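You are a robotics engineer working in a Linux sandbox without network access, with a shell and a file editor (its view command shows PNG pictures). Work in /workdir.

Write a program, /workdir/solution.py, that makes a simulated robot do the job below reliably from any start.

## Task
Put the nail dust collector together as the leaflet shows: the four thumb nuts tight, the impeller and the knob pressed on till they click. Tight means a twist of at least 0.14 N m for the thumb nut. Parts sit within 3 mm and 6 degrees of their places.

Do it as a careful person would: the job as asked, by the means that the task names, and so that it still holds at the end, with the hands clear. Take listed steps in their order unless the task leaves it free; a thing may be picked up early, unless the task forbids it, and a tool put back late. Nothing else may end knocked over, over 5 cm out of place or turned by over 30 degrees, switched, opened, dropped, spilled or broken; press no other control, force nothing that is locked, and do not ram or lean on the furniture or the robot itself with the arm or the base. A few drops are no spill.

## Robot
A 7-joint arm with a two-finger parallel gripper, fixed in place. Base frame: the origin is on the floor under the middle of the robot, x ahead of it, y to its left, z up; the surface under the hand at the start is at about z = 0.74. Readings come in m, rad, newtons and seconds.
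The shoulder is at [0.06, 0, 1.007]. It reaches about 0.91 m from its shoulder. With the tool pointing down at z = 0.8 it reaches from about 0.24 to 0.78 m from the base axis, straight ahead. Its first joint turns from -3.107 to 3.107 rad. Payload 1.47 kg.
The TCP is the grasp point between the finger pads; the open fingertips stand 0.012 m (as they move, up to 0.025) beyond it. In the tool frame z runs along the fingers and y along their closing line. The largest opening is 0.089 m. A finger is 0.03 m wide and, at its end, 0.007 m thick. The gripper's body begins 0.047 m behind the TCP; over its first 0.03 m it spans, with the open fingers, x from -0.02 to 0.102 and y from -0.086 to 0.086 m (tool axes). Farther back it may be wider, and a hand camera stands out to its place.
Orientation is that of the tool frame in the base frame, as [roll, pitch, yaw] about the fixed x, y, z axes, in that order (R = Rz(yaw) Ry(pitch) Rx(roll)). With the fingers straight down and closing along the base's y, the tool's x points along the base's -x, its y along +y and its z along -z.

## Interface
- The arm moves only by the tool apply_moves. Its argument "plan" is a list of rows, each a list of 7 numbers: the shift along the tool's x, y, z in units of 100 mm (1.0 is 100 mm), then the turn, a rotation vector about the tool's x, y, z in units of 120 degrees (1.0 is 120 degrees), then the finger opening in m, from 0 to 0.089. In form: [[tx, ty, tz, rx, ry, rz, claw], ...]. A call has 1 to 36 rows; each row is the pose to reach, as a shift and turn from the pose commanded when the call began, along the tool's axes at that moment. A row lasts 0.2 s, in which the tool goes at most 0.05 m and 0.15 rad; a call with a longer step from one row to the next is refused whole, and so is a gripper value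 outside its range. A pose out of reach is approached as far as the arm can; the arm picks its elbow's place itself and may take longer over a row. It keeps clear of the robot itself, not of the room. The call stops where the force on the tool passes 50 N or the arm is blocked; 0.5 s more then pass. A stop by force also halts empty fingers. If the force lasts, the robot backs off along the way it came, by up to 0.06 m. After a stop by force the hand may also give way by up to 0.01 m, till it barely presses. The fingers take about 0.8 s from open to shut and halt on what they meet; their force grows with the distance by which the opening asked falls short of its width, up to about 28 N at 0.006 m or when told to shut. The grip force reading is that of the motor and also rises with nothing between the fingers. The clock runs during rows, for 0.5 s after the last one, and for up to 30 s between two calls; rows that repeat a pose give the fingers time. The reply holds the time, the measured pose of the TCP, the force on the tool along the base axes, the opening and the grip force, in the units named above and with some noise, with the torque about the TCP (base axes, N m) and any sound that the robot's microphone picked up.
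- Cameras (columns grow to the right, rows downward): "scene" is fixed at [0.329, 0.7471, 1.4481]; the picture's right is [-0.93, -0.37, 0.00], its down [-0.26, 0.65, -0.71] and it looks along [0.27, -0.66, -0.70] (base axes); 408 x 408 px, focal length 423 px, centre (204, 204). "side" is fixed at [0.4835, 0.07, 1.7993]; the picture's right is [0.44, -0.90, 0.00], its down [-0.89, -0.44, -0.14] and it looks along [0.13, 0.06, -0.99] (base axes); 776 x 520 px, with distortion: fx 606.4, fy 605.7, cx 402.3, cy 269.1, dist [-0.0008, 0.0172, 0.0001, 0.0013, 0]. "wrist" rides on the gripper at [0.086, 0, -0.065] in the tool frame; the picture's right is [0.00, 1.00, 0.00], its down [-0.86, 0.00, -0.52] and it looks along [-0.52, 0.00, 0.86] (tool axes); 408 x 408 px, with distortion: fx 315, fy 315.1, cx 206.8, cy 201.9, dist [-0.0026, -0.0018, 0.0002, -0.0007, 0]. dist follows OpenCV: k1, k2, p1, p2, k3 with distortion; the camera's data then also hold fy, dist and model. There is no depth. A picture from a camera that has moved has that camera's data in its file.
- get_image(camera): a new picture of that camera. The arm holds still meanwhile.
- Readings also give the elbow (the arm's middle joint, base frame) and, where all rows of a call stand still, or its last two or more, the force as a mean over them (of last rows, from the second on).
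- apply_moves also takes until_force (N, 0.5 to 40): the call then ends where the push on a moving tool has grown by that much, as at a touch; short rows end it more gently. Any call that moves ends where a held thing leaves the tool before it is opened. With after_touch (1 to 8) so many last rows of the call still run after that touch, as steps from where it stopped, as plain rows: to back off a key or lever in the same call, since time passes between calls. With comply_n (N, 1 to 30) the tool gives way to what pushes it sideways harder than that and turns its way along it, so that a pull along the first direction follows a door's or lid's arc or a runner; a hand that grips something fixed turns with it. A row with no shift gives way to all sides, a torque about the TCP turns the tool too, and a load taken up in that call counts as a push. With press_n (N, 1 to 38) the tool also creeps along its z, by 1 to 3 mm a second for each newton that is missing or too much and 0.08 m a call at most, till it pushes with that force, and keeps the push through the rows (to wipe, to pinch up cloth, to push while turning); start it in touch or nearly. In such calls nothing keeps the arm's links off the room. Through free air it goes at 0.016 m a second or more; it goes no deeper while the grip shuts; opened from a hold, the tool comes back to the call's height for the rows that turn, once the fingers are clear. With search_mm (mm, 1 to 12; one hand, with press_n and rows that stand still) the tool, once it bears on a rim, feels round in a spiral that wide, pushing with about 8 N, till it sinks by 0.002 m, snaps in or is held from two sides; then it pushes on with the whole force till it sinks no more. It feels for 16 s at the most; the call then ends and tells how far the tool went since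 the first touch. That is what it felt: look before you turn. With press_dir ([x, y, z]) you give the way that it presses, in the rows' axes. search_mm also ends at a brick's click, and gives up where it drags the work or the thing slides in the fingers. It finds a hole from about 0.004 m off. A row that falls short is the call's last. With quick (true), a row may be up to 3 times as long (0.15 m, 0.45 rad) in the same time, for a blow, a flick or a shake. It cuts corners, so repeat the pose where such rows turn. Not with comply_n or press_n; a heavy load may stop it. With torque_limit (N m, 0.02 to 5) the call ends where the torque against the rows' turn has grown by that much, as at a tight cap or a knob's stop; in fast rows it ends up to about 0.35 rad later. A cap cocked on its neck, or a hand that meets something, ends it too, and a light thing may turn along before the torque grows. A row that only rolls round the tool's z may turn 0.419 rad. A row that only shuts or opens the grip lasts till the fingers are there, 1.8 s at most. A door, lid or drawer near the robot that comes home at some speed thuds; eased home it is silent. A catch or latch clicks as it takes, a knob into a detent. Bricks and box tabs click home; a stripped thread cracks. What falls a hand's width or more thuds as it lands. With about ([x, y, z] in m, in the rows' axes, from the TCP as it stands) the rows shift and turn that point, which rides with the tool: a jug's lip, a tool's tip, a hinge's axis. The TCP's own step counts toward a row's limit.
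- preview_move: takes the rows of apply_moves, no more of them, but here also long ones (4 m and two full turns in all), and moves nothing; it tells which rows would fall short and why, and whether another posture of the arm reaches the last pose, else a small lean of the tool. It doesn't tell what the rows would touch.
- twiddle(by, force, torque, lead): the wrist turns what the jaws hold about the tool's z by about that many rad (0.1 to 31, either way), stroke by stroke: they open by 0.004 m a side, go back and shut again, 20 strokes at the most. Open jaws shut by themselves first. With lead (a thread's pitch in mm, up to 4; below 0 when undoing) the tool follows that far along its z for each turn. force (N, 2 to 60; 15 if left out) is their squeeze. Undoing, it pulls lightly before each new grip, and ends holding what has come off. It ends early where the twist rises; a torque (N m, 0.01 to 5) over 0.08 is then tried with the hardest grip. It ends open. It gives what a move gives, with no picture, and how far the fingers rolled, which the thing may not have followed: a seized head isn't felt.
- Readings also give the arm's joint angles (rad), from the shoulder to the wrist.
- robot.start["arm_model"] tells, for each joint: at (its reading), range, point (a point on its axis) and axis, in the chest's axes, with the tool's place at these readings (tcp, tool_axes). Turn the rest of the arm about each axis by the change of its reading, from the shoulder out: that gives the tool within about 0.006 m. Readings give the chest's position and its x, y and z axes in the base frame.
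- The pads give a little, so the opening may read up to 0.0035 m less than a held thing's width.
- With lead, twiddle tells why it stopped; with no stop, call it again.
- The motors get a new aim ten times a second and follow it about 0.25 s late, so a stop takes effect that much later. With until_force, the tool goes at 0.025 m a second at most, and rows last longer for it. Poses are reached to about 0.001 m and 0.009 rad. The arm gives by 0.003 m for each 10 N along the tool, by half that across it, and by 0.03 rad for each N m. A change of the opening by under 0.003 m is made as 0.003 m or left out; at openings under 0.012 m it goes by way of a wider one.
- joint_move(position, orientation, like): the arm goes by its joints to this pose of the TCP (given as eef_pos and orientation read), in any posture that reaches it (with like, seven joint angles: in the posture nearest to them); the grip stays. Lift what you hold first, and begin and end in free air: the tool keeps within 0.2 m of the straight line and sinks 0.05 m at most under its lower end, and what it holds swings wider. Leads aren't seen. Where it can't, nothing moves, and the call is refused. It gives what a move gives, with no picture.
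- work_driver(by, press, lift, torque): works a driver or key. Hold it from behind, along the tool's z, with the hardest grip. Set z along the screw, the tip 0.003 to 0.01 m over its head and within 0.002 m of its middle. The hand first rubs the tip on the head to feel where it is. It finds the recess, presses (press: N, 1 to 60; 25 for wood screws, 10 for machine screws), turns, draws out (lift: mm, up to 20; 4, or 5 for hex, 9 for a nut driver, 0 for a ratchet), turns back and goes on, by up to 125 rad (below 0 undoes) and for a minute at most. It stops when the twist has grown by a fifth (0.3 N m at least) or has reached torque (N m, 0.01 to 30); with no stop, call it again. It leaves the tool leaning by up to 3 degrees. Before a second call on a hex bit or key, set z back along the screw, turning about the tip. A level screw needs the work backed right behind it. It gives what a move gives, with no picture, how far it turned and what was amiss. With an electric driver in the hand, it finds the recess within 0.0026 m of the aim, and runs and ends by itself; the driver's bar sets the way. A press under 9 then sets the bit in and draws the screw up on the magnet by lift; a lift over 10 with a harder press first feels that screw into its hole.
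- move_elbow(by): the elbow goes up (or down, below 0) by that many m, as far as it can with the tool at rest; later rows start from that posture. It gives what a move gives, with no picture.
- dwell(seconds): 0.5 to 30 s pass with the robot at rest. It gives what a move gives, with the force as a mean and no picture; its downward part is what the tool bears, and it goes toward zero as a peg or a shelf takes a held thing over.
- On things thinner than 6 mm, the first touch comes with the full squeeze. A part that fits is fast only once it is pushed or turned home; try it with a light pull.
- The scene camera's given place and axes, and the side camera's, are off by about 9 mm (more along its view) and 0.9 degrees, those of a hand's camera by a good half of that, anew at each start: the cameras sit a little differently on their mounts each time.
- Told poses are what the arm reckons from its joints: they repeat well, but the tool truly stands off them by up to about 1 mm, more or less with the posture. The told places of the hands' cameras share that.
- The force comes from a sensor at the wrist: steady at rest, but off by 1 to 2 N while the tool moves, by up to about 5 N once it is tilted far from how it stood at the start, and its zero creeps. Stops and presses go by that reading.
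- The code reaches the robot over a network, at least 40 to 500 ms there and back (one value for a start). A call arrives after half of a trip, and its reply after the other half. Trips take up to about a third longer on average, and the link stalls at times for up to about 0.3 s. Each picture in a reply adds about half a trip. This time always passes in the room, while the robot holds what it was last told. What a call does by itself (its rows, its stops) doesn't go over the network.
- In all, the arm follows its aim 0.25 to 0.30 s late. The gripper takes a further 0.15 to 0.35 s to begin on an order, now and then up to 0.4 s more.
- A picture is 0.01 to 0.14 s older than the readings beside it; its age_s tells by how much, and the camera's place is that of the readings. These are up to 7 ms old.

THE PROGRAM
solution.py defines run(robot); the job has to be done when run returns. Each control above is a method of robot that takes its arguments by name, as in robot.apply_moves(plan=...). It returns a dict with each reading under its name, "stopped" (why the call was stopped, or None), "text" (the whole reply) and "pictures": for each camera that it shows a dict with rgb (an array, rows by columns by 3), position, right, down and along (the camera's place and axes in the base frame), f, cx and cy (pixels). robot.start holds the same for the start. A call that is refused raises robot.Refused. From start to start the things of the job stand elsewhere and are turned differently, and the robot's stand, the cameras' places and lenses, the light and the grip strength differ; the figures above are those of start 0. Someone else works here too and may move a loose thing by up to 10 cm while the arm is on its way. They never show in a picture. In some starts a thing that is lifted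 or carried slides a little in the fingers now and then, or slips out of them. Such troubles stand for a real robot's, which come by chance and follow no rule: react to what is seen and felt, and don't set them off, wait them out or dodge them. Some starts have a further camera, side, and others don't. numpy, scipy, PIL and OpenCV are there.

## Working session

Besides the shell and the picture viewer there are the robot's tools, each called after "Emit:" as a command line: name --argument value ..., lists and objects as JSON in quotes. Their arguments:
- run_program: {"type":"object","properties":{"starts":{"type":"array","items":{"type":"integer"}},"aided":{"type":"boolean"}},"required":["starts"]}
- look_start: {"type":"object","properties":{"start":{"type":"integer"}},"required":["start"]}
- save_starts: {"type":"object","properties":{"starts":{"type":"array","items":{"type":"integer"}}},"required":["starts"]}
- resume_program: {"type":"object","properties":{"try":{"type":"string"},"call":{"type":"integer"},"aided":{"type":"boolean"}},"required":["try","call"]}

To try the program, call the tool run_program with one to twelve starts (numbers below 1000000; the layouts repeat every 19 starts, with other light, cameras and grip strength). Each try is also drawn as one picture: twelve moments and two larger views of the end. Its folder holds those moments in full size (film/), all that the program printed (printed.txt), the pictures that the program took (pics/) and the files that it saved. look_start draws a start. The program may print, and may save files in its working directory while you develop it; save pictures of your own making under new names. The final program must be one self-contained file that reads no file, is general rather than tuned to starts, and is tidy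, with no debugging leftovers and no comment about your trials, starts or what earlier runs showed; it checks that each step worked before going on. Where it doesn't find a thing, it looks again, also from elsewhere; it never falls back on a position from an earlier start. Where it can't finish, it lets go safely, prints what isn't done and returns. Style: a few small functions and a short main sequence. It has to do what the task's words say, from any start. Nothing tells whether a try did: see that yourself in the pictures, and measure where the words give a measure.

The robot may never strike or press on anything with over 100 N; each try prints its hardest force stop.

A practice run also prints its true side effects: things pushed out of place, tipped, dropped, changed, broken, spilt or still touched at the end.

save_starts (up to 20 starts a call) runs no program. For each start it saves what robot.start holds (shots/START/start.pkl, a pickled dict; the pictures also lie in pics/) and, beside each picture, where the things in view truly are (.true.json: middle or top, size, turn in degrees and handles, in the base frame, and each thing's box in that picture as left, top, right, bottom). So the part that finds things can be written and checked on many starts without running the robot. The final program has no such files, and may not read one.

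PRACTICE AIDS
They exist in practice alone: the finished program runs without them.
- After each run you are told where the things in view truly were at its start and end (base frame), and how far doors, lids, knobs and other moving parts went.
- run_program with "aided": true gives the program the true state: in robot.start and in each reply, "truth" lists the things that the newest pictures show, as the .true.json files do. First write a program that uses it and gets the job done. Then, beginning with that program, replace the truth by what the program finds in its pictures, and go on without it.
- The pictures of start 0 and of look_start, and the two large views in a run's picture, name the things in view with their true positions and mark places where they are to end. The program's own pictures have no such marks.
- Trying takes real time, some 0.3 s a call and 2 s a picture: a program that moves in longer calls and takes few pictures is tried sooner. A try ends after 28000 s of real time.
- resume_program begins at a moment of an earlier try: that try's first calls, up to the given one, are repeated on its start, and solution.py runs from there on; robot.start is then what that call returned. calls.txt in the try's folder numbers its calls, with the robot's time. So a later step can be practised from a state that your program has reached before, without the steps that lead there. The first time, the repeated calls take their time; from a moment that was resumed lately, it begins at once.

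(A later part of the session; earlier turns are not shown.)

```bash
cd /workdir; cat src/h_handle.py src/i_steps.py
```

```text
# ---------------------------------------------------------------- handling a part

def pick_up(bench, part, grip, hold):
    """Looks at the part from above, grips it and checks that it is between the fingers."""
    arm, turns = bench.arm, 1 if part.kind.period else 0
    view = bench.view_from(bench.above(part.pose @ grip))
    bench.loose.remove(part)
    if fit(part, [view], bench.others(), (2, 2, 0.3, 0.5 * turns, 0.5 * turns, turns)) < 0.5:
        raise Trouble(f"the {part.kind.name} is not where it was")
    goal, depth = part.pose @ grip, part.kind.height - hold.place[2] * MM
    arm.grip(hold.width * MM + FINGER_ROOM)
    arm.approach((raised(goal, depth + 8 * MM), 5 * MM), (goal, 3 * MM))
    placed = grip @ nudge(gap(goal, arm.tool) * (1, 0, 1, 0, 1, 0))
    arm.grip(0)
    if abs(arm.width - hold.width * MM) > 3.5 * MM:
        raise Trouble(f"the {part.kind.name} was not gripped")
    bench.held, bench.grip = part, placed


def check_grip(bench, view):
    """Measures how the held part sits in the fingers; a slide is believed only if the picture clearly shows it."""
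    arm, kind = bench.arm, bench.held.kind
    turns, found, best = 1 if kind.period else 0, None, 0.5
    for slide, play in ((0.4, 0.4), (5, 0.4 + turns), (5, 0.4 + 4 * turns)):
        part = Part(kind, arm.tool @ inverse(bench.grip))
        spread = (play, 0.3 + turns * play / 4, slide, *np.multiply((0.8, 1.6, 1.6), turns * play))
        if (share := fit(part, [view], bench.others(), spread, pose(yaw=heading(arm.tool)))) > best:
            found, best = part, share + 0.15 - 0.08 * turns
    if not found:
        raise Trouble(f"the {kind.name} has shifted in the fingers")
    bench.held.pose, bench.grip = found.pose, inverse(found.pose) @ arm.tool


def let_go(bench):
    """Opens the fingers a little, draws them off upwards and returns the part."""
    arm, part = bench.arm, bench.held
    part.pose, bench.held = arm.tool @ inverse(bench.grip), None
    arm.grip(arm.width + FINGER_ROOM)
    arm.move(raised(arm.aim, 35 * MM), 6 * MM)
    return part


def set_down(bench, spot):
    """Puts the held part on the board."""
    goal = spot @ bench.grip
    bench.travel(raised(goal, 25 * MM))
    bench.arm.feel(4, (raised(goal, -8 * MM), 1.5 * MM))
    part = let_go(bench)
    part.pose = spot
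    bench.loose.append(part)


def best_spot(bench, kind, grip, opening):
    """The free spot on the board at which the hand can best let go of a part."""
    others = bench.others()
    spots = [where for spot in free_spots(kind, bench.board, others, 12) for where in alike(kind, spot)]
    if not spots:
        raise Trouble(f"there is no room to put the {kind.name} down")
    return max(spots, key=lambda spot: rate(spot @ grip, opening, others, bench.ceiling(), grip[2, 3]))


def empty_hand(bench):
    """Puts a held part on a free spot, and takes the fingers up from whatever they are at."""
    arm, part = bench.arm, bench.held
    arm.follow([arm.aim] * 3)
    if part and arm.width > 2 * MM:
        set_down(bench, best_spot(bench, part.kind, bench.grip, arm.width + FINGER_ROOM))
    bench.held = None
    if arm.opening == 0 and arm.width > 2 * MM:
        arm.grip(arm.width + FINGER_ROOM)
    arm.follow(line(arm.aim, bench.above(arm.aim), 6 * MM))


def fetch(bench, kind, seat):
    """Takes a part so that it can go on its seat, by way of a free spot if need be; returns its pose there."""
    for _ in range(5):
        candidates = sorted((part for part in bench.loose if part.kind.name == kind.name),
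                            key=lambda part: (part.kind is kind, norm(part.middle - seat[:3, 3])))
        if not candidates:
            raise Trouble(f"no {kind.name} was found")
        if candidates[0].kind is not kind:
            stand_up(bench, candidates[0])
            continue
        for part in candidates:
            if plan := plan_grip(part, [seat], bench.others(part), bench.ceiling()):
                grip, hold, part.pose, goal = plan
                pick_up(bench, part, grip, hold)
                return goal
        rearrange(bench, part, heading(seat))
    raise Trouble(f"the {kind.name} could not be taken in a fitting grip")


def stand_up(bench, part):
    """Takes a round part that lies on its side and tips it on to its foot at a free spot."""
    upright = part.kind.upright
    hold = Hold((9, 0, 2), 0, upright.holds[0].width)
    grip, opening = grip_pose(hold, 0), hold.width * MM + FINGER_ROOM
    tipped = pose((upright.radius, 0, 0), lean=-35 * DEG) @ pose((-upright.radius, 0, 0)) @ inverse(part.kind.roll)

    def merit(where):
        return rate(where @ grip, opening, bench.others(part), bench.ceiling())

    part.pose = max(alike(part.kind, part.pose), key=merit)
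    if merit(part.pose) == -np.inf:
        return rearrange(bench, part, 0.0)
    pick_up(bench, part, grip, hold)
    spot = best_spot(bench, upright, tipped @ grip, opening)
    set_down(bench, spot @ tipped)
    part.kind, part.pose = upright, spot


def rearrange(bench, part, yaw):
    """Moves a part to a free spot nearer the robot, turned as far as may be to the given heading."""
    def cost(where):
        return 12 * abs(wrap(heading(where) - yaw, part.kind.period or 0.01))

    others = bench.others(part)
    spots = free_spots(part.kind, bench.board, others, 3)
    plan = plan_grip(part, spots, others, bench.ceiling(), cost) if spots else None
    if part.kind is COVER and (not plan or tilt(plan[0]) > 42 * DEG):
        return drag(bench, part)
    if not plan:
        raise Trouble(f"the {part.kind.name} is out of reach")
    grip, hold, part.pose, spot = plan
    pick_up(bench, part, grip, hold)
    set_down(bench, spot)


def drag(bench, part):
    """Slides a part that is too far off to be lifted some way towards the robot."""
    others = bench.others(part)
    plan = plan_grip(part, [], others, bench.ceiling())
    if not plan:
        raise Trouble(f"the {part.kind.name} is out of reach")
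    grip, hold, part.pose, _ = plan
    shifts = [pose(-length * pose(yaw=azimuth(part.middle) + turn * DEG)[:3, 0])
              for length in (0.09, 0.05) for turn in (0, -20, 20, -40, 40)]
    shift = max(shifts, key=lambda shift: min(Part(part.kind, shift @ part.pose).clearance(others), 8 * MM))
    pick_up(bench, part, grip, hold)
    bench.arm.feel(8, (shift @ bench.arm.aim, 5 * MM))
    bench.loose.append(let_go(bench))


# ---------------------------------------------------------------- the steps of the leaflet

THREAD = 6
TWIST = 0.2
PROBES = [(0, 0, 0)] + [(ring * 0.8 * MM * np.cos(angle), ring * 0.8 * MM * np.sin(angle), 0) for ring in (1, 2, 3)
                        for angle in np.linspace(0, 2 * np.pi, 6 * ring, endpoint=False)]


def insert(bench, step, goal):
    """Brings the held part down on its seat, feeling for the way in."""
    arm, carrier, entry = bench.arm, bench.member(step.carrier), step.entry * MM
    goal = inverse(carrier.pose) @ goal

    def take_aim(need=0.0):
        view = arm.look()
        check_grip(bench, view)
        if track(bench, carrier, [view]) < need:
            raise Trouble(f"the {carrier.kind.name} is not where it was")
        return carrier.pose @ goal @ bench.grip

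    bench.travel(bench.above(carrier.pose @ goal @ bench.grip))
    seated = take_aim()
    for count in (1, 7, 19, 37):
        arm.approach((raised(seated, arm.aim[2, 3] - seated[2, 3]), 3 * MM), (raised(seated, entry + 10 * MM), 5 * MM))
        seated = take_aim(0.3)
        if any(lower(bench, pose(offset) @ seated, entry) for offset in PROBES[:count]):
            return
        seated = take_aim()
        if arm.tool[2, 3] < seated[2, 3] + 2.5 * MM:
            return
        arm.move(raised(arm.aim, seated[2, 3] + entry + 10 * MM - arm.aim[2, 3]), 4 * MM)
    raise Trouble(f"the {step.kind.name} does not go on")


def lower(bench, seated, entry):
    """Lowers the held part, slowly where it may be caught; tells whether it came to rest on its seat."""
    arm = bench.arm

    def height():
        return arm.tool[2, 3] - seated[2, 3]

    arm.feel(3, (raised(arm.aim, max(entry + 1.5 * MM - height(), 0)), 2 * MM), (raised(seated, entry + 1.5 * MM), 3 * MM),
             (raised(seated, entry - 4.5 * MM), 0.75 * MM), (raised(seated, min(2 * MM, entry - 4.5 * MM)), 3 * MM),
             (raised(seated, -4 * MM), 0.75 * MM))
    for force in (5, 8):
        if 1.5 * MM < height() < entry - 2.5 * MM:
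            arm.feel(force, (raised(seated, -4 * MM), 1.5 * MM))
    if arm.width < 2 * MM:
        raise Trouble(f"the {bench.held.kind.name} has slipped out")
    return height() < 2.5 * MM


def check_seat(bench, step, part, sunk=0):
    """Makes sure by a picture that the part sits where it belongs."""
    turns, view = 1 if part.kind.period else 0, bench.arm.look()
    track(bench, bench.member(step.carrier), [view])
    share = fit(part, [view], bench.others(), (0.7, 0.7, 1.5, turns, turns, turns))
    off = gap(raised(step.place(bench), -sunk * MM), part.pose)
    if share < 0.5 or norm(off[:3]) > 2.5 * MM or tilt(part.pose) > 2 * DEG:
        raise Trouble(f"the {part.kind.name} does not sit right")


def already_on(bench, step):
    """The step's part if it has got on to its seat in an earlier attempt, else None."""
    seat = step.place(bench)
    if bench.missing(step.kind):
        inspect(bench, step.kind, seat[:3, 3])
    for part in bench.loose:
        off = gap(seat, part.pose)
        if part.kind is step.kind and norm(off[:2]) < 3 * MM and -(THREAD + 3) * MM < off[2] < 2.5 * MM:
            if tilt(part.pose) < 2 * DEG and abs(wrap(off[5], part.kind.period or 0.01)) < 3 * DEG:
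                bench.loose.remove(part)
                return part
    return None


def carry_out(bench, step):
    """Fetches the step's part, puts it on its seat and fastens it."""
    if not (part := already_on(bench, step)):
        goal = fetch(bench, step.kind, step.place(bench))
        bench.arm.sounds = ""
        insert(bench, step, goal)
        part = let_go(bench)
        check_seat(bench, step, part)
    if step.fasten:
        step.fasten(bench, step, part)
    bench.built.append(part)


def tighten(bench, step, nut):
    """Screws the nut down, stroke by stroke, till it has twice stood a firm twist."""
    arm, seat = bench.arm, raised(step.place(bench), -THREAD * MM)
    grip, first, last = plan_strokes(seat, bench.others())
    axis, room = seat[:3, 3], NUT.holds[0].width * MM + FINGER_ROOM

    def at(yaw):
        return pose(axis + UP * (yaw - last) * 0.2 * MM, yaw) @ grip

    def sweep(start, end):
        return [at(yaw) for yaw in np.linspace(start, end, int(abs(end - start) / 0.135) + 2)[1:]]

    arm.opening = room
    bench.travel(at(first))
    firm = 0
    for _ in range(int(60 / (first - last)) + 3):
        arm.opening, slack = 0.0, arm.force
        firm = 0 if arm.follow([arm.aim] + sweep(first, last), torque_limit=TWIST) else firm + 1
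        axis = axis + (arm.force - slack) * (1, 1, 0) * 0.04 * MM
        if firm == 2 or arm.width < 18 * MM:
            break
        arm.opening = room
        arm.glide([arm.aim] + sweep(first - abs(wrap(heading(arm.aim) - first)), first))
    arm.grip(room)
    arm.move(raised(arm.aim, 35 * MM), 6 * MM)
    if firm < 2:
        raise Trouble("the thumb nut does not get tight")
    nut.pose = seat
    check_seat(bench, step, nut, THREAD)


def press_home(bench, step, part):
    """Pushes on the part's top with shut fingers, harder and harder till it clicks."""
    arm, top = bench.arm, apply(step.place(bench), UP * part.kind.height)
    tools = [pose(top, azimuth(top) + yaw * DEG, lean) @ FINGERS_DOWN @ pose((PAD * (lean > 0), 0, -fingertip(0)))
             for lean in LEANS for yaw in (0, 30, -30)]
    tool = max(tools, key=lambda tool: rate(tool, 0, bench.others(), bench.ceiling()) - tilt(tool) / (5 * DEG))
    if "snap" not in arm.sounds:
        arm.grip(0)
        bench.travel(raised(tool, 8 * MM))
        if not arm.feel(3, (raised(tool, -4 * MM), MM)):
            raise Trouble(f"the {part.kind.name} was not met")
        for force in (12, 25, 38):
            if "snap" not in arm.sounds:
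                arm.bear_down(force)
        for _ in range(10):
            if "snap" in arm.sounds or not arm.follow([raised(arm.aim, -0.7 * MM)]):
                break
        arm.follow(line(arm.aim, raised(arm.aim, 45 * MM), 4 * MM))
    if "snap" not in arm.sounds:
        raise Trouble(f"the {part.kind.name} does not click")


@dataclass
class Step:
    """A part, the part that carries it, its seat on that and how far above it the two first meet (mm)."""
    kind: Kind
    carrier: Kind
    seat: tuple
    entry: float
    fasten: object = None

    def place(self, bench):
        return bench.member(self.carrier).pose @ pose(np.multiply(self.seat, MM))


STEPS = [*(Step(SLEEVE, BASE, (*at, 20), 48) for at in STUDS),
         Step(FRAME, BASE, (*FAN, 32), 36),
         *(Step(NUT, BASE, (*at, 57 + THREAD), 5, tighten) for at in STUDS),
         Step(IMPELLER, FRAME, (0, 0, 9.5), 9.5, press_home),
         Step(COVER, BASE, (0, 0, 12), 8),
         Step(FILTER, COVER, (*FAN, 64), 28),
         Step(GRILLE, COVER, (*FAN, 84), 8),
         Step(KNOB, COVER, (*SPINDLE, 93), 10, press_home)]


# ---------------------------------------------------------------- the job

ATTEMPTS = 6


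def persist(bench, action, *details):
    """Does something, and again from a fresh look at the board as long as it goes wrong; tells whether it worked."""
    for attempt in range(ATTEMPTS):
        try:
            if attempt and bench.built:
                empty_hand(bench)
                take_stock(bench)
            action(bench, *details)
            return True
        except (Trouble, bench.arm.robot.Refused) as trouble:
            print(f"Setback: {trouble}.")
    return False


def withdraw(bench):
    """Lets go safely and takes the hand well clear of the work."""
    if bench.built:
        empty_hand(bench)
        bench.view_of(bench.member(BASE).middle, 0.4)


def run(robot):
    bench, left = Bench(robot), list(STEPS)
    if persist(bench, get_ready):
        while left and persist(bench, carry_out, left[0]):
            left.pop(0)
    persist(bench, withdraw)
    print("Not done: " + ", ".join(step.kind.name for step in left) if left else "The dust collector is put together.")
```

```bash
cd /workdir; cat dev/hooks.py dev/m7.py dev/lg.sh dev/build.sh; ls runs | tail -15; ls runs/019_start12 | head
```

```text
# ================================================================ DEV HOOKS
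import pickle, time, traceback, os
_print = print
def print(*a, **k):
    _print(*a, **k)
    if 'file' not in k and 'end' not in k: _print('>>', *a, file=SPY.f)
class Spy:
    def __init__(s, r): s.r = r; s.start = r.start; s.Refused = r.Refused; s.n = 0; s.log = []; s.last = r.start; s.truth = None; s.verbose = False; s.drop = None; s.f = open('calls.log', 'w')
    def __getattr__(s, name):
        def call(**kw):
            if time.time() - T0 > CAP[0]: raise RuntimeError('time cap')
            if name == 'apply_moves' and s.drop is not None and len(kw['plan']) > 8 and kw['plan'][0][6] == 0 and 'until_force' not in kw:
                rows = [list(r) for r in kw['plan']]; k = max(3, int(len(rows) * s.drop)); s.drop = None
                rows = (rows + [rows[-1]] * 4)[:k + 4]; rows = [r[:6] + [0.0 if i < k - 1 else min(.089, s.last['gripper_width'] + .02)] for i, r in enumerate(rows)]
                s.r.apply_moves(plan=rows); o = dict(s.r.apply_moves(plan=[[0] * 7])); o['stopped'] = 'DEV DROP'; s.n += 2
            else: o = getattr(s.r, name)(**kw); s.n += 1
            if name == 'get_image':
                p = dict(o['pictures'][kw['camera']]); p['p'] = np.array(s.last['eef_pos']); p['R'] = Rotation.from_euler('xyz', s.last['orientation']).as_matrix()
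                p['o'] = {'gripper_width': s.last['gripper_width']}; p['truth'] = s.truth = o.get('truth'); p['name'] = f"c{s.n}"; s.log.append(p)
                print(s.n, 'PIC', len(s.log) - 1, file=s.f)
            elif name != 'preview_move':
                s.last = o
                extra = [l[:150] for l in o['text'].split('\n') if l.split(':')[0] not in ('t','eef_pos','orientation','wrist_force','torque','gripper_width','grip_force','joint angles','elbow','chest position','chest axes',"joints allow a turn about the tool's z of",'truth')]
                k = {a: (np.round(b, 3).tolist() if a != 'plan' else len(b)) for a, b in kw.items()}
                extra = [e for e in extra if not e.startswith('stops so far')]
                line = f"{s.n} {name[:5]} {k} t={o['t']} p={o['eef_pos']} o={o['orientation']} F={o['wrist_force']} T={o['torque']} w={o['gripper_width']} q={o['joint angles']} " + ' / '.join(extra)
                print(line, file=s.f); s.f.flush()
                if s.verbose: print(line)
            return o
        return call
KD = dict(base=BASE,sleeve=SLEEVE,frame=FRAME,nut=NUT,impeller=IMPELLER,cover=COVER,filter=FILTER,grille=GRILLE,knob=KNOB)
def err(spy, part):
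    T = [t for t in spy.truth or [] if any(n in t['name'] and k.name == part.kind.name for n, k in KD.items())]
    if not T: return ''
    t = min(T, key=lambda t: norm(t['centre'] - part.middle))
    return f"truth{t['centre']} y{t['yaw']} t{t['tilt']}"
_fit = fit
TRACE = [False]; CAP = [1e9]
def fit(part, views, others, spread, axes=np.eye(4)):
    p0 = part.pose; m0 = part.middle; s = _fit(part, views, others, spread, axes)
    if TRACE[0] and len(views) == 1:
        d = Rotation.from_matrix(part.pose[:3, :3] @ p0[:3, :3].T).as_rotvec() @ axes[:3, :3]
        print(f"   fit#{len(SPY.log)-1} {part.kind.name[:5]} {s:.2f} d={np.round((part.middle - m0) @ axes[:3,:3] * 1000, 1).tolist()} r={np.round(d / DEG, 1).tolist()} at={np.round(part.middle, 4).tolist()}", err(SPY, part), file=SPY.f)
        SPY.log[-1].setdefault('fits', []).append((part.kind.name + '_L' * isinstance(part.kind, Lying), part.pose))
    return s
def dump(bench, tag):
    pk = lambda L: [(p.kind.name + '_L' * isinstance(p.kind, Lying), p.pose) for p in L]
    pickle.dump(dict(loose=pk(bench.loose), built=pk(bench.built), board=bench.board, tones=bench.tones, mount=bench.arm.mount, offset=bench.arm.offset, opening=bench.arm.opening,
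                     held=pk([bench.held]) if bench.held else None, grip=bench.grip), open(f'state_{tag}.pkl', 'wb'))
    print(f'== {tag} call {SPY.n} t={SPY.last["t"]} real={time.time() - T0:.0f}', file=SPY.f); print(f'{tag}@{SPY.n}', end=' ')
def restore(bench, d):
    N = {k.name: k for k in KINDS} | {k.name + '_L': k for k in LYING.values()}; up = lambda L: [Part(N[n], np.array(T)) for n, T in L]
    bench.loose, bench.built, bench.board, bench.tones, bench.arm.mount, bench.arm.opening = up(d['loose']), up(d['built']), d['board'], d['tones'], d['mount'], d['opening']
    a = bench.arm; a.offset = d.get('offset', np.eye(4)); a.tool = a.aim = a.tool @ a.offset
    bench.held = None if d['held'] is None else up(d['held'])[0]; bench.grip = d['grip']
def begin(robot):
    global SPY, T0
    T0 = time.time(); SPY = Spy(robot)
    if 'eef_pos' not in robot.start: SPY.start = SPY.last = robot.dwell(seconds=.5)
    return Bench(SPY)
def run(robot):
    bench = begin(robot)
    try: dev_main(bench)
    except Exception: print(traceback.format_exc(limit=-2))
    finally: pickle.dump(SPY.log, open('log.pkl', 'wb')); print('end call', SPY.n, 'real', round(time.time() - T0)); SPY.f.flush()
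_rf = recognise_fallen
def recognise_fallen(kind, views, others, tones, place):
    t = time.time(); part = _rf(kind, views, others, tones, place)
    SPY.log[-1]['inspect'] = dict(kind=kind.name, others=[(p.kind.name + '_L' * isinstance(p.kind, Lying), p.pose) for p in others], place=place, built=None)
    print(f"   inspect#{len(SPY.log)-1} {kind.name} at {np.round(place, 3).tolist()} ->", part and f"{type(part.kind).__name__} {np.round(part.middle, 4).tolist()} y{heading(part.pose)/DEG:.0f} t{tilt(part.pose)/DEG:.0f} {err(SPY, part)}", f"{time.time()-t:.0f}s", file=SPY.f)
    return part
def start_number(robot_start):
    x = robot_start['pictures']['scene']['position']
    return min(CAMS, key=lambda k: norm(np.subtract(CAMS[k], x)))
def job(bench, indices, drops={}, fasten=True):
    TRACE[0] = True
    for i in indices:
        step = STEPS[i]; SPY.drop = drops.get(i)
        if not fasten and step.kind is NUT: step = Step(NUT, BASE, step.seat, 5)
        if not persist(bench, carry_out, step): print('FAILED', i); break
        dump(bench, i)
    persist(bench, withdraw)
CAMS = {0: [0.329, 0.7471, 1.4481], 1: [0.2181, 0.9525, 1.5139], 2: [0.1914, 1.0943, 1.7837], 3: [0.4076, 0.8862, 1.5431], 4: [-0.0121, 1.0458, 1.6195], 5: [0.3657, 0.8901, 1.5228], 6: [0.2043, -0.2298, 1.6051], 7: [0.0253, 1.0095, 1.537], 8: [0.1985, -0.2571, 1.61], 9: [0.1983, 0.8672, 1.4169], 10: [0.2258, -0.2643, 1.6253], 11: [0.0432, 0.7953, 1.5334], 12: [0.2521, 0.5616, 1.6273], 13: [0.3698, 0.8471, 1.3403], 14: [0.0473, 1.1346, 1.6129], 15: [0.2097, 0.6755, 1.5146], 16: [0.2399, 0.9246, 1.7764], 17: [0.384, 0.2319, 1.7834], 18: [0.0529, 0.9498, 1.3986]}
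def dev_main(bench):
    global ATTEMPTS
    n = start_number(SPY.start); ATTEMPTS = 4
    persist(bench, get_ready); dump(bench, 'r')
    if n in (12, 2, 9, 0, 10, 14):
        CAP[0] = 8000; job(bench, range(14))
    else:
        CAP[0] = 5000; rng = np.random.default_rng(n)
        job(bench, range(10), {i: float(rng.choice([0.55, 0.7, 0.85, 1.0])) for i in (0, 1, 2, 3, 4, 5, 6, 9)}, False)
#!/bin/bash
# lg.sh RUN FROM TO : compact call log
awk -v a=$2 -v b=$3 '/^[0-9]/{n=$1} n>=a && n<=b' runs/$1/calls.log | sed -E "s/ q=\[[^]]*\]//; s/apply \{'plan': /A/; s/, 'until_force': / uf/; s/mean force.*\]//; s/stopped in row/STOP/; s/; the commanded.*//; s/stops so far[^/]*//; s/: the force on the tool changed.*//; s/ T=\[[^]]*\]//; s/, /,/g; s/\}//" | cut -c1-${4:-170}
#!/bin/bash
# build.sh            -> final solution.py
# build.sh MAIN [STATE.pkl] -> dev build with hooks (STATE embedded)
cd /workdir
if [ -z "$1" ]; then cat src/*.py > solution.py; else
cat src/*.py dev/hooks.py $1 > solution.py
if [ -n "$2" ]; then python -c "print('STATE = pickle.loads(%r)' % open('$2','rb').read())" >> solution.py; fi
fi
python -m py_compile solution.py && wc -l solution.py
018_start2
018_start3
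018_start5
018_start9
019_start0
019_start1
019_start10
019_start12
019_start14
019_start2
019_start3
019_start4
019_start6
019_start7
019_start9
calls.log
calls.txt
film
film.png
log.pkl
pics
printed.txt
solution.py
state_0.pkl
state_1.pkl
```

```bash
cd /workdir; cat dev/held.py dev/data.py
```

```text
import sys; sys.path.insert(0,'/workdir/dev')
from data import *
N={k.name:k for k in KINDS}
ims=[]
for a in sys.argv[1:]:
    run,i,j=a.split(':'); L=pickle.load(open(f'/workdir/runs/{run}/log.pkl','rb')); d=pickle.load(open(f'/workdir/runs/{run}/state_r.pkl','rb'))
    p=L[int(i)]; v=View(p,d['mount'],toolof(p)@d['offset'],p['o']['gripper_width']); v.rgb=p['rgb']
    n,T=p['fits'][int(j)]; ims.append(overlay(v,[Part(N[n],T)],4,crop=600))
grid(ims,2)
import pickle,sys,numpy as np,cv2,glob
exec(''.join(open(f).read() for f in sorted(glob.glob('/workdir/src/*.py'))),globals())
KD=dict(base=BASE,sleeve=SLEEVE,frame=FRAME,nut=NUT,impeller=IMPELLER,cover=COVER,filter=FILTER,grille=GRILLE,knob=KNOB)
def load(s):
    if s==12: return pickle.load(open('/workdir/runs/004_start12/log.pkl','rb'))[:17]+pickle.load(open('/workdir/runs/003_start12/log.pkl','rb'))
    return pickle.load(open(f'/workdir/runs/011_start{s}/log.pkl','rb'))[:-2]
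def tpart(t):
    for n,k in KD.items():
        if n in t['name']:
            c=t['centre']; return Part(k,pose((c[0],c[1],t['foot_top_z'][0]),t['yaw']*DEG))
def tparts(L):
    T={}
    for p in L:
        for t in p.get('truth') or []: T[(t['name'],tuple(t['centre']))]=t
    return [p for p in map(tpart,T.values()) if p]
def toolof(p):
    T=pose(p['p']); T[:3,:3]=p['R']; return T
def mkview(p,mount=np.eye(4)):
    v=View(p,mount,toolof(p),p['o'].get('gripper_width',.089)); v.rgb=p['rgb']; return v
def overlay(v,parts,scale=3,allparts=None,crop=None,gain=1.3):
    im=cv2.resize(np.clip(v.rgb[...,::-1]*gain*(0.6+0.4*v.clear[...,None]),0,255).astype(np.uint8),None,fx=scale,fy=scale,interpolation=cv2.INTER_CUBIC)
    allp=[]
    for q in parts:
        P=apply(q.pose,q.kind.edges); s=v.sees(P,allparts or parts); uv=(v.project(P[s])+.5)*scale-.5; allp.append(uv)
        for u in uv: cv2.circle(im,(int(round(u[0]*16)),int(round(u[1]*16))),14,(0,255,255) if q.kind is not NUT else (255,0,255),-1,cv2.LINE_AA,4)
    if crop:
        uv=np.vstack(allp); c=(uv.min(0)+uv.max(0))/2 if len(uv) else np.array([200,200])*scale
        im=cv2.getRectSubPix(im,(crop,crop),(round(c[0])+.5,round(c[1])+.5))
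    return np.ascontiguousarray(im[::-1,::-1])
def grid(ims,cols,out='/workdir/v/a.png'):
    ims=list(ims)
    while len(ims)%cols: ims.append(ims[0]*0)
    cv2.imwrite(out,np.vstack([np.hstack(ims[i:i+cols]) for i in range(0,len(ims),cols)]))
```

```bash
cd /workdir; cat runs/019_start12/printed.txt | head -40; grep -n "^==\|^>>" runs/019_start12/calls.log | head -60
```

```text
r@15 Setback: the sleeve was not gripped.
0@45 1@59 2@72 3@87 4@100 5@149 6@198 Setback: a place was out of reach.
7@272 Setback: a place was out of reach.
Setback: a place was out of reach.
Setback: a place was out of reach.
8@368 9@390 10@403 11@416 12@429 Setback: the knob does not sit right.
Setback: the knob was not gripped.
Setback: the knob is out of reach.
Setback: the knob is out of reach.
FAILED 13
end call 515 real 3849
16:== r call 15 t=44.4 real=85
23:>> Setback: the sleeve was not gripped.
61:== 0 call 45 t=144.2 real=206
87:== 1 call 59 t=181.2 real=271
112:== 2 call 72 t=216.2 real=327
139:== 3 call 87 t=262.0 real=403
164:== 4 call 100 t=301.3 real=496
227:== 5 call 149 t=510.2 real=1136
290:== 6 call 198 t=719.9 real=1642
339:>> Setback: a place was out of reach.
382:== 7 call 272 t=1018.6 real=2305
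417:>> Setback: a place was out of reach.
443:>> Setback: a place was out of reach.
467:>> Setback: a place was out of reach.
498:== 8 call 368 t=1399.7 real=3157
532:== 9 call 390 t=1456.3 real=3295
557:== 10 call 403 t=1488.0 real=3358
582:== 11 call 416 t=1522.7 real=3426
607:== 12 call 429 t=1558.6 real=3499
650:>> Setback: the knob does not sit right.
681:>> Setback: the knob was not gripped.
701:>> Setback: the knob is out of reach.
720:>> Setback: the knob is out of reach.
721:>> FAILED 13
726:>> end call 515 real 3849
```

```bash
cd /workdir; dev/lg.sh 019_start12 199 275 200 | head -100
```

```text
199 A20 t=725.5 p=[0.446,0.0443,0.8931] o=[-3.141,-0.003,0.002] F=[-0.3,0.6,0.5] w=0.089 
200 PIC 43
   fit#43 thumb 0.95 d=[0.2,-0.0,-0.0] r=[0.0,0.0,0.0] at=[0.4452,0.0465,0.7541] truth[0.445,0.045,0.754] y174.0 t0
201 A1 t=728.0 p=[0.446,0.0444,0.893] o=[-3.141,-0.003,0.002] F=[-0.2,0.3,0.5] w=0.0317 
202 A27 uf5 t=734.2 p=[0.4457,0.0451,0.7747] o=[-3.141,-0.003,0.004] F=[-0.3,0.3,0.5] w=0.0317 
203 A1 t=735.8 p=[0.4456,0.0452,0.7746] o=[3.138,0.006,0.002] F=[-0.5,0.6,0.3] w=0.023 
204 A17 t=740.1 p=[0.659,0.0788,0.8923] o=[-3.14,-0.002,0.251] F=[-0.3,0.4,0.1] w=0.023 
205 PIC 44
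   fit#44 thumb 0.73 d=[0.4,-0.5,-0.4] r=[-0.0,-0.0,-0.0] at=[0.6587,0.0799,0.8712] truth[0.659,0.079,0.872] y-172.0 t1
   fit#44 thumb 0.73 d=[0.1,-0.5,-0.8] r=[-0.0,-0.0,-0.0] at=[0.6583,0.0798,0.8709] truth[0.659,0.079,0.872] y-172.0 t1
   fit#44 thumb 0.73 d=[0.1,-0.5,-0.8] r=[-0.0,-0.0,-0.0] at=[0.6583,0.0798,0.8709] truth[0.659,0.079,0.872] y-172.0 t1
   fit#44 base 0.92 d=[-0.2,0.1,0.3] r=[0.0,0.0,0.1] at=[0.6171,0.1041,0.7816] truth[0.617,0.103,0.782] y-90.0 t0
206 A9 uf5 t=743.5 p=[0.6588,0.079,0.8524] o=[-3.14,-0.002,0.251] F=[0.0,0.5,0.6] w=0.023 
207 PIC 45
   fit#45 thumb 0.76 d=[0.1,0.4,0.1] r=[0.0,0.0,-0.0] at=[0.6585,0.0805,0.8314] truth[0.659,0.08,0.832] y-171.0 t1
   fit#45 thumb 0.75 d=[0.1,0.4,0.1] r=[0.0,0.0,-0.0] at=[0.6585,0.0805,0.8315] truth[0.659,0.08,0.832] y-171.0 t1
   fit#45 thumb 0.75 d=[0.1,0.4,0.1] r=[0.0,0.0,-0.0] at=[0.6585,0.0805,0.8315] truth[0.659,0.08,0.832] y-171.0 t1
   fit#45 base 0.91 d=[0.2,0.0,0.0] r=[0.0,0.0,0.0] at=[0.6173,0.1041,0.7816] truth[0.617,0.103,0.782] y-90.0 t0
208 A20 uf3 t=748.1 p=[0.659,0.0794,0.8376] o=[-3.14,-0.003,0.26] F=[0.2,0.3,0.0] w=0.0224 STOP 15
209 A1 t=749.6 p=[0.659,0.0794,0.8376] o=[-3.14,-0.003,0.26] F=[-0.1,0.0,0.6] w=0.0317 
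210 A6 t=751.6 p=[0.6593,0.0795,0.8732] o=[-3.14,-0.005,0.26] F=[-0.4,0.3,-0.2] w=0.0317 
211 PIC 46
   fit#46 base 0.90 d=[-0.3,-0.2,-0.1] r=[0.0,0.0,-0.1] at=[0.617,0.104,0.7816] truth[0.617,0.103,0.782] y-91.0 t0
   fit#46 thumb 0.87 d=[-0.2,-0.1,0.4] r=[0.0,0.0,0.0] at=[0.6585,0.0807,0.817] truth[0.658,0.079,0.817] y-165.0 t0
212 A17 t=757.3 p=[0.6594,0.0809,0.8924] o=[3.14,-0.002,1.438] F=[-0.2,0.4,0.1] w=0.0317 
213 A13 uf5 t=760.8 p=[0.6597,0.0806,0.8318] o=[-3.14,0.0,1.445] F=[-0.3,0.5,0.7] w=0.0317 
214 A21,'torque_limit': 0.2 t=766.5 p=[0.6583,0.0773,0.8317] o=[-3.14,-0.005,-1.18] F=[4.4,0.6,0.6] w=0.024 
215 A21 t=772.4 p=[0.6595,0.0816,0.8325] o=[-3.142,0.002,1.447] F=[-0.1,0.4,0.5] w=0.0317 
216 A21,'torque_limit': 0.2 t=778.1 p=[0.6588,0.0761,0.8324] o=[-3.14,-0.004,-1.178] F=[4.0,-1.1,-0.1] w=0.0224 
217 A21 t=784.0 p=[0.6594,0.0826,0.832] o=[-3.14,0.0,1.447] F=[0.2,0.9,0.1] w=0.0323 
218 A21,'torque_limit': 0.2 t=789.6 p=[0.6579,0.0778,0.8316] o=[-3.14,-0.002,-1.186] F=[2.4,-1.2,0.5] w=0.0224 
219 A21 t=795.1 p=[0.6591,0.082,0.8327] o=[-3.142,0.002,1.445] F=[-0.3,0.5,0.4] w=0.0323 
220 A21,'torque_limit': 0.2 t=800.9 p=[0.6586,0.0758,0.8319] o=[-3.14,-0.002,-1.178] F=[3.3,-3.0,0.4] w=0.024 
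221 A21 t=807.0 p=[0.6595,0.082,0.8324] o=[-3.136,-0.002,1.449] F=[-0.3,0.4,0.4] w=0.0326 
222 A21,'torque_limit': 0.2 t=812.5 p=[0.6585,0.0755,0.8325] o=[-3.14,-0.003,-1.183] F=[4.0,-1.9,0.5] w=0.0237 
223 A21 t=818.6 p=[0.6595,0.0829,0.8323] o=[-3.138,-0.002,1.445] F=[-0.5,0.6,0.5] w=0.0323 
224 A21,'torque_limit': 0.2 t=824.1 p=[0.6585,0.0744,0.8317] o=[3.141,-0.003,-1.18] F=[2.8,-3.7,0.5] w=0.0224 
225 A21 t=829.7 p=[0.6595,0.0842,0.8316] o=[-3.138,0.002,1.449] F=[-0.2,0.6,0.5] w=0.0323 
226 A21,'torque_limit': 0.2 t=835.2 p=[0.6583,0.0746,0.8323] o=[-3.138,-0.003,-1.18] F=[1.4,-3.9,0.2] w=0.024 
227 A21 t=840.9 p=[0.6601,0.0845,0.8331] o=[-3.138,-0.003,1.447] F=[-0.4,0.4,0.4] w=0.0317 
228 A21,'torque_limit': 0.2 t=846.6 p=[0.6588,0.0742,0.8319] o=[-3.14,-0.003,-1.183] F=[1.5,-4.3,2.1] w=0.0237 
229 A21 t=852.5 p=[0.6601,0.0831,0.8317] o=[3.142,-0.005,1.45] F=[-0.4,0.7,0.6] w=0.0323 
230 A21,'torque_limit': 0.2 t=858.0 p=[0.6582,0.0744,0.8314] o=[-3.14,-0.003,-1.182] F=[1.9,-4.6,0.4] w=0.0224 
231 A21 t=863.9 p=[0.66,0.0826,0.8317] o=[-3.138,0.0,1.443] F=[-0.2,0.7,0.4] w=0.0323 
232 A21,'torque_limit': 0.2 t=869.6 p=[0.6576,0.0736,0.8314] o=[3.14,-0.004,-1.18] F=[0.8,-5.8,0.5] w=0.024 
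233 A21 t=875.5 p=[0.6606,0.0834,0.832] o=[-3.135,-0.006,1.449] F=[-0.8,0.0,0.1] w=0.0317 
234 A21,'torque_limit': 0.2 t=881.0 p=[0.6576,0.0724,0.8311] o=[3.138,-0.005,-1.176] F=[-2.8,-6.7,0.8] w=0.024 
235 A21 t=886.9 p=[0.6604,0.0882,0.8333] o=[3.142,-0.005,1.45] F=[-1.8,1.7,0.0] w=0.032 
>> Setback: a place was out of reach.
236 A3 t=888.5 p=[0.6605,0.0878,0.8334] o=[-3.141,-0.005,1.445] F=[-2.4,1.9,-0.3] w=0.0323 
237 A10 t=891.4 p=[0.6609,0.0878,0.8929] o=[3.14,-0.005,1.447] F=[-0.2,0.4,0.6] w=0.032 
238 A27 t=898.4 p=[0.5507,-0.159,1.0899] o=[-3.14,-0.433,-0.307] F=[0.4,0.3,0.6] w=0.089 
239 PIC 47
240 A21 t=904.1 p=[0.553,0.1007,1.09] o=[-3.14,-0.438,0.201] F=[0.2,0.2,0.5] w=0.089 
241 PIC 48
242 A19 t=909.3 p=[0.5545,0.3796,1.0911] o=[3.14,-0.433,0.655] F=[0.2,0.1,0.4] w=0.089 
243 PIC 49
244 A29 t=917.4 p=[0.3068,0.0142,0.8905] o=[3.138,-0.002,1.023] F=[-0.1,0.5,0.4] w=0.089 
245 PIC 50
246 A18 t=922.4 p=[0.2526,-0.0758,0.8927] o=[-3.14,-0.964,1.02] F=[-0.4,0.6,0.4] w=0.089 
247 PIC 51
   inspect#51 thumb nut at [0.293,-0.005,0.748] -> None 0s
248 A23 t=928.7 p=[0.2582,-0.2319,0.8928] o=[3.14,-0.002,0.117] F=[-0.5,0.3,0.3] w=0.089 
249 PIC 52
250 A15 t=933.9 p=[0.154,-0.2452,0.8925] o=[-3.135,-0.962,0.113] F=[0.3,-0.4,1.0] w=0.089 
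251 PIC 53
   inspect#53 thumb nut at [0.235,-0.233,0.748] -> None 0s
252 A36 t=942.8 p=[0.602,-0.0869,0.8922] o=[-3.138,-0.215,0.529] F=[0.0,0.2,0.2] w=0.089 
253 A16 t=946.9 p=[0.685,0.0898,0.892] o=[-3.14,-0.005,0.649] F=[-0.4,0.5,0.5] w=0.089 
254 PIC 54
255 A13 t=950.9 p=[0.6014,0.0266,0.8933] o=[3.14,-0.953,0.654] F=[0.0,0.5,0.8] w=0.089 
256 PIC 55
   inspect#55 thumb nut at [0.665,0.077,0.748] -> Kind [0.6557,0.0803,0.8125] y0 t0 truth[0.655,0.079,0.813] y68.0 t0 0s
257 A22 t=958.6 p=[0.6569,0.0804,0.8919] o=[3.14,0.002,1.443] F=[-0.3,0.1,0.4] w=0.0317 
258 A13 uf5 t=962.2 p=[0.6564,0.0808,0.8319] o=[3.14,0.002,1.443] F=[0.0,0.2,0.6] w=0.0317 
259 A21,'torque_limit': 0.2 t=967.7 p=[0.6558,0.0769,0.8318] o=[-3.138,-0.003,-1.183] F=[4.4,-0.8,0.4] w=0.024 
260 A21 t=973.4 p=[0.6573,0.081,0.8317] o=[-3.138,0.0,1.449] F=[-0.3,0.3,0.7] w=0.0326 
261 A21,'torque_limit': 0.2 t=979.2 p=[0.656,0.0762,0.8315] o=[-3.136,-0.004,-1.176] F=[4.3,-1.7,0.6] w=0.0237 
262 A21 t=985.1 p=[0.6566,0.0818,0.8325] o=[-3.14,0.004,1.449] F=[-0.2,0.7,0.5] w=0.0317 
263 A21,'torque_limit': 0.2 t=990.8 p=[0.6561,0.0756,0.8318] o=[-3.138,-0.004,-1.182] F=[3.2,-3.0,0.4] w=0.0224 
264 A21 t=996.7 p=[0.6565,0.0824,0.8318] o=[-3.136,0.0,1.444] F=[-0.4,0.1,0.2] w=0.0317 
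265 A21,'torque_limit': 0.2 t=1002.2 p=[0.6547,0.0772,0.8315] o=[-3.142,0.0,-1.18] F=[2.5,-2.0,0.5] w=0.0224 
266 A21 t=1007.8 p=[0.6568,0.0821,0.8316] o=[-3.137,-0.002,1.449] F=[-0.2,0.7,0.9] w=0.0317 
267 A21,'torque_limit': 0.2 t=1010.7 p=[0.6565,0.0811,0.8314] o=[-3.138,-0.004,0.927] F=[-2.2,1.2,0.9] w=0.0224 STOP 6: the torque grew by the amount asked
268 A5 t=1013.0 p=[0.6575,0.08,0.8314] o=[3.138,0.0,1.45] F=[-0.2,0.7,0.8] w=0.0317 
269 A21,'torque_limit': 0.2 t=1014.9 p=[0.6547,0.0803,0.8313] o=[-3.135,0.004,1.389] F=[-0.3,1.5,0.6] w=0.0237 STOP 3: the torque grew by the amount asked
270 A1 t=1016.5 p=[0.6548,0.0803,0.8313] o=[-3.135,0.003,1.391] F=[-0.2,0.6,0.5] w=0.0317 
271 A6 t=1018.6 p=[0.6545,0.0805,0.8661] o=[-3.135,0.003,1.391] F=[-0.2,0.0,0.9] w=0.0317 
272 PIC 56
   fit#56 base 0.89 d=[-0.5,-0.8,0.2] r=[0.0,0.0,-0.2] at=[0.6141,0.1036,0.7815] truth[0.614,0.103,0.782] y-92.0 t0
   fit#56 thumb 0.79 d=[-0.6,0.2,1.1] r=[0.0,0.0,0.0] at=[0.6547,0.0804,0.8113] truth[0.654,0.078,0.811] y-177.0 t0
== 7 call 272 t=1018.6 real=2305
273 A19 t=1024.3 p=[0.4341,0.1867,0.8928] o=[3.14,-0.002,0.005] F=[-0.3,0.2,0.7] w=0.089 
274 PIC 57
   fit#57 thumb 0.94 d=[-0.0,0.2,-0.0] r=[0.0,0.0,0.0] at=[0.4332,0.1885,0.7541] truth[0.433,0.187,0.754] y-90.0 t0
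275 A1 t=1026.7 p=[0.4343,0.1866,0.8928] o=[3.14,-0.002,-0.002] F=[0.0,0.2,0.8] w=0.0323 
```

```bash
cd /workdir; awk '/^(213|214|215|216|232|234|235) /' runs/019_start12/calls.log | cut -c1-420; echo; dev/lg.sh 019_start12 113 148 130 | grep -v fit | head -40
```

```text
213 apply {'plan': 13, 'until_force': 5} t=760.8 p=[0.6597, 0.0806, 0.8318] o=[-3.14, 0.0, 1.445] F=[-0.3, 0.5, 0.7] T=[-0.08, -0.03, 0.0] w=0.0317 q=[-0.169, 0.63, 0.377, 1.606, -0.267, 0.958, -1.148] 
214 apply {'plan': 21, 'torque_limit': 0.2} t=766.5 p=[0.6583, 0.0773, 0.8317] o=[-3.14, -0.005, -1.18] F=[4.4, 0.6, 0.6] T=[-0.09, 0.06, 0.01] w=0.024 q=[0.227, 0.59, -0.119, 1.628, 0.079, 0.925, 1.26] 
215 apply {'plan': 21} t=772.4 p=[0.6595, 0.0816, 0.8325] o=[-3.142, 0.002, 1.447] F=[-0.1, 0.4, 0.5] T=[-0.07, -0.01, 0.0] w=0.0317 q=[-0.152, 0.625, 0.356, 1.607, -0.255, 0.956, -1.155] 
216 apply {'plan': 21, 'torque_limit': 0.2} t=778.1 p=[0.6588, 0.0761, 0.8324] o=[-3.14, -0.004, -1.178] F=[4.0, -1.1, -0.1] T=[-0.13, -0.18, 0.01] w=0.0224 q=[0.239, 0.592, -0.136, 1.625, 0.091, 0.929, 1.25] 
232 apply {'plan': 21, 'torque_limit': 0.2} t=869.6 p=[0.6576, 0.0736, 0.8314] o=[3.14, -0.004, -1.18] F=[0.8, -5.8, 0.5] T=[-0.23, -0.16, 0.02] w=0.024 q=[0.281, 0.595, -0.194, 1.628, 0.131, 0.932, 1.223] 
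234 apply {'plan': 21, 'torque_limit': 0.2} t=881.0 p=[0.6576, 0.0724, 0.8311] o=[3.138, -0.005, -1.176] F=[-2.8, -6.7, 0.8] T=[-0.23, -0.1, 0.06] w=0.024 q=[0.283, 0.597, -0.195, 1.625, 0.129, 0.935, 1.22] 
235 apply {'plan': 21} t=886.9 p=[0.6604, 0.0882, 0.8333] o=[3.142, -0.005, 1.45] F=[-1.8, 1.7, 0.0] T=[-0.07, 0.02, -0.03] w=0.032 q=[-0.094, 0.62, 0.297, 1.6, -0.204, 0.951, -1.18] 

113 PIC 36
114 A18 t=337.7 p=[0.6611,0.164,0.8925] o=[3.142,0.003,1.574] F=[-0.3,0.9,0.3] w=0.0326 
115 A13 uf5 t=341.2 p=[0.6608,0.1632,0.8315] o=[-3.141,0.004,1.573] F=[-0.4,0.5,0.1] w=0.0326 
116 A21,'torque_limit': 0.2 t=346.7 p=[0.6595,0.1593,0.8315] o=[-3.137,-0.003,-1.049] F=[3.1,0.3,0.3] w=0.0221 
117 A21 t=352.7 p=[0.6605,0.1644,0.8321] o=[3.138,-0.002,1.576] F=[-0.1,0.7,0.4] w=0.0323 
118 A21,'torque_limit': 0.2 t=358.4 p=[0.6595,0.1592,0.8311] o=[3.142,0.0,-1.047] F=[3.9,-0.5,0.5] w=0.0237 
119 A21 t=364.3 p=[0.6601,0.1645,0.832] o=[-3.138,-0.005,1.576] F=[-0.5,0.7,0.2] w=0.0323 
120 A21,'torque_limit': 0.2 t=369.8 p=[0.6593,0.1589,0.8315] o=[-3.14,-0.004,-1.049] F=[2.0,-1.0,0.5] w=0.0237 
121 A21 t=375.1 p=[0.6606,0.1645,0.8321] o=[-3.142,0.004,1.574] F=[-0.6,0.7,0.3] w=0.0323 
122 A21,'torque_limit': 0.2 t=380.5 p=[0.6594,0.1591,0.831] o=[-3.14,0.002,-1.049] F=[1.2,-1.9,0.5] w=0.0221 
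123 A21 t=386.0 p=[0.6599,0.165,0.8323] o=[-3.14,-0.003,1.582] F=[-0.3,0.5,0.4] w=0.0323 
124 A21,'torque_limit': 0.2 t=391.7 p=[0.6595,0.1592,0.8318] o=[-3.14,-0.003,-1.045] F=[0.6,-2.1,1.7] w=0.0237 
125 A21 t=397.2 p=[0.6604,0.1647,0.8317] o=[-3.138,-0.002,1.578] F=[-0.2,1.1,0.1] w=0.0323 
126 A21,'torque_limit': 0.2 t=402.7 p=[0.6597,0.1586,0.8313] o=[-3.14,-0.001,-1.049] F=[1.8,-2.0,0.0] w=0.0237 
127 A21 t=408.2 p=[0.6603,0.1652,0.8314] o=[-3.14,0.002,1.58] F=[-0.6,0.8,0.1] w=0.0323 
128 A21,'torque_limit': 0.2 t=413.9 p=[0.6593,0.1588,0.8312] o=[-3.138,0.0,-1.051] F=[2.7,-2.1,0.2] w=0.0224 
129 A21 t=419.4 p=[0.6611,0.1642,0.8316] o=[-3.137,0.0,1.578] F=[-0.6,0.7,0.7] w=0.0323 
130 A21,'torque_limit': 0.2 t=425.1 p=[0.6593,0.1595,0.8312] o=[-3.142,-0.003,-1.049] F=[1.1,-1.7,0.2] w=0.024 
131 A21 t=430.6 p=[0.661,0.1644,0.832] o=[3.141,0.0,1.581] F=[-0.4,0.4,0.2] w=0.0326 
132 A21,'torque_limit': 0.2 t=436.1 p=[0.6597,0.1588,0.8311] o=[-3.14,-0.003,-1.047] F=[1.4,-1.7,0.1] w=0.0237 
133 A21 t=441.6 p=[0.6607,0.1647,0.832] o=[-3.138,0.0,1.578] F=[-0.4,0.4,0.3] w=0.0323 
134 A21,'torque_limit': 0.2 t=447.2 p=[0.6591,0.1597,0.831] o=[-3.14,0.003,-1.048] F=[-0.2,-2.2,0.2] w=0.0224 
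135 A21 t=452.8 p=[0.6609,0.1639,0.8323] o=[3.141,0.0,1.574] F=[-0.4,0.8,0.4] w=0.0323 
136 A21,'torque_limit': 0.2 t=458.5 p=[0.6593,0.1594,0.8309] o=[3.142,0.0,-1.051] F=[1.4,-1.1,0.1] w=0.024 
137 A21 t=464.0 p=[0.6614,0.1638,0.8322] o=[-3.142,0.0,1.58] F=[-0.1,0.3,0.1] w=0.0317 
138 A21,'torque_limit': 0.2 t=469.4 p=[0.6591,0.1596,0.8308] o=[3.141,0.003,-1.045] F=[1.8,-1.7,0.6] w=0.0237 
139 A21 t=474.9 p=[0.6612,0.1635,0.8324] o=[-3.138,0.0,1.578] F=[-0.4,1.0,0.3] w=0.0323 
140 A21,'torque_limit': 0.2 t=480.6 p=[0.6591,0.1602,0.8316] o=[3.141,0.002,-1.044] F=[0.2,-1.7,0.3] w=0.0224 
141 A21 t=486.1 p=[0.662,0.163,0.8323] o=[-3.138,0.003,1.574] F=[0.2,0.3,0.2] w=0.0317 
142 A21,'torque_limit': 0.2 t=491.9 p=[0.6592,0.1603,0.8314] o=[-3.14,0.0,-1.048] F=[0.6,-0.9,0.3] w=0.024 
143 A21 t=497.4 p=[0.6618,0.1633,0.8322] o=[3.14,0.0,1.582] F=[-0.3,0.6,0.3] w=0.032 
144 A21,'torque_limit': 0.2 t=501.1 p=[0.6605,0.1626,0.8312] o=[-3.138,0.0,0.469] F=[-0.3,1.8,0.4] w=0.023 STOP 11: the torque gre
145 A10 t=504.4 p=[0.6619,0.1625,0.832] o=[3.141,0.003,1.583] F=[-0.1,0.0,0.4] w=0.0323 
146 A21,'torque_limit': 0.2 t=506.6 p=[0.6593,0.1611,0.8317] o=[-3.136,0.002,1.368] F=[1.2,1.0,0.1] w=0.0224 STOP 5: the torque gr
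147 A1 t=508.1 p=[0.6591,0.161,0.8314] o=[-3.137,0.002,1.372] F=[-0.1,0.5,0.0] w=0.0317 
148 A6 t=510.2 p=[0.6591,0.1605,0.866] o=[-3.137,0.002,1.37] F=[-0.5,0.4,0.4] w=0.0317 
```

```bash
cd /workdir; dev/lg.sh 019_start12 286 312 130 | grep -v fit | head -40; sed -n 214,216p runs/019_start12/calls.txt | cut -c1-600
```

```text
286 A19 t=1056.9 p=[0.5749,0.165,0.8926] o=[3.138,-0.003,1.623] F=[0.3,0.1,0.5] w=0.0317 
287 A13 uf5 t=1060.4 p=[0.5754,0.1643,0.8316] o=[-3.141,-0.002,1.621] F=[-0.3,0.5,0.4] w=0.0317 
288 A21,'torque_limit': 0.2 t=1066.3 p=[0.5744,0.1609,0.8314] o=[-3.138,0.002,-1.007] F=[3.3,-2.7,0.7] w=0.023 
289 A21 t=1072.2 p=[0.5743,0.1655,0.8329] o=[-3.14,0.0,1.623] F=[-0.1,0.2,0.6] w=0.032 
290 A21,'torque_limit': 0.2 t=1077.9 p=[0.5747,0.1605,0.8321] o=[-3.14,-0.003,-1.003] F=[3.3,-0.7,1.4] w=0.0224 
291 A21 t=1083.4 p=[0.5749,0.1659,0.8324] o=[-3.14,-0.002,1.621] F=[0.0,0.3,0.3] w=0.0323 
292 A21,'torque_limit': 0.2 t=1088.8 p=[0.5742,0.1591,0.8316] o=[3.142,-0.007,-1.005] F=[2.0,-3.2,1.1] w=0.024 
293 A21 t=1094.7 p=[0.5741,0.167,0.8316] o=[-3.136,0.0,1.621] F=[0.2,1.0,0.1] w=0.0326 
294 A21,'torque_limit': 0.2 t=1100.4 p=[0.5738,0.1575,0.8307] o=[3.14,-0.005,-1.007] F=[0.9,-5.3,0.2] w=0.0237 
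295 A21 t=1106.3 p=[0.5738,0.17,0.8334] o=[-3.136,-0.004,1.625] F=[0.2,0.2,0.5] w=0.0323 
>> Setback: a place was out of reach.
296 A3 t=1107.8 p=[0.5739,0.1702,0.8329] o=[-3.136,-0.005,1.623] F=[-0.1,0.1,0.4] w=0.0323 
297 A10 t=1110.7 p=[0.5739,0.1699,0.8922] o=[-3.136,-0.005,1.623] F=[0.2,-0.1,0.2] w=0.0323 
298 A29 t=1118.4 p=[0.5516,-0.1582,1.0891] o=[3.14,-0.438,-0.305] F=[0.1,0.3,0.8] w=0.089 
299 PIC 61
300 A21 t=1124.1 p=[0.5524,0.1,1.0913] o=[3.14,-0.438,0.204] F=[0.8,-0.3,0.5] w=0.089 
301 PIC 62
302 A19 t=1129.4 p=[0.5532,0.3795,1.0915] o=[-3.14,-0.44,0.66] F=[0.0,0.3,0.8] w=0.089 
303 PIC 63
304 A16 t=1135.3 p=[0.5711,0.1935,0.891] o=[-3.14,-0.007,1.372] F=[-0.1,0.2,0.9] w=0.089 
305 PIC 64
306 A13 t=1139.3 p=[0.5509,0.0912,0.8929] o=[3.141,-0.96,1.372] F=[0.2,0.4,0.4] w=0.089 
307 PIC 65
   inspect#65 thumb nut at [0.565,0.171,0.748] -> Kind [0.5717,0.1631,0.8156] y0 t0 truth[0.571,0.161,0.815] y119.0 t0 0s
308 A16 t=1146.1 p=[0.5728,0.1638,0.8926] o=[3.136,-0.002,1.62] F=[0.2,0.4,0.6] w=0.032 
309 A13 uf5 t=1149.7 p=[0.5721,0.1645,0.832] o=[-3.138,0.0,1.62] F=[0.0,0.3,0.7] w=0.032 
310 A21,'torque_limit': 0.2 t=1155.2 p=[0.5716,0.1584,0.8314] o=[-3.138,-0.004,-1.005] F=[3.4,-2.6,0.4] w=0.024 
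311 A21 t=1161.1 p=[0.5714,0.1655,0.8327] o=[3.14,0.0,1.625] F=[-0.1,0.3,0.4] w=0.0317 
312 A21,'torque_limit': 0.2 t=1166.6 p=[0.5713,0.1585,0.8317] o=[-3.138,-0.003,-1.009] F=[2.9,-3.3,0.5] w=0.0224 
214 766.5 s apply_moves
215 772.4 s apply_moves
216 778.1 s apply_moves
```

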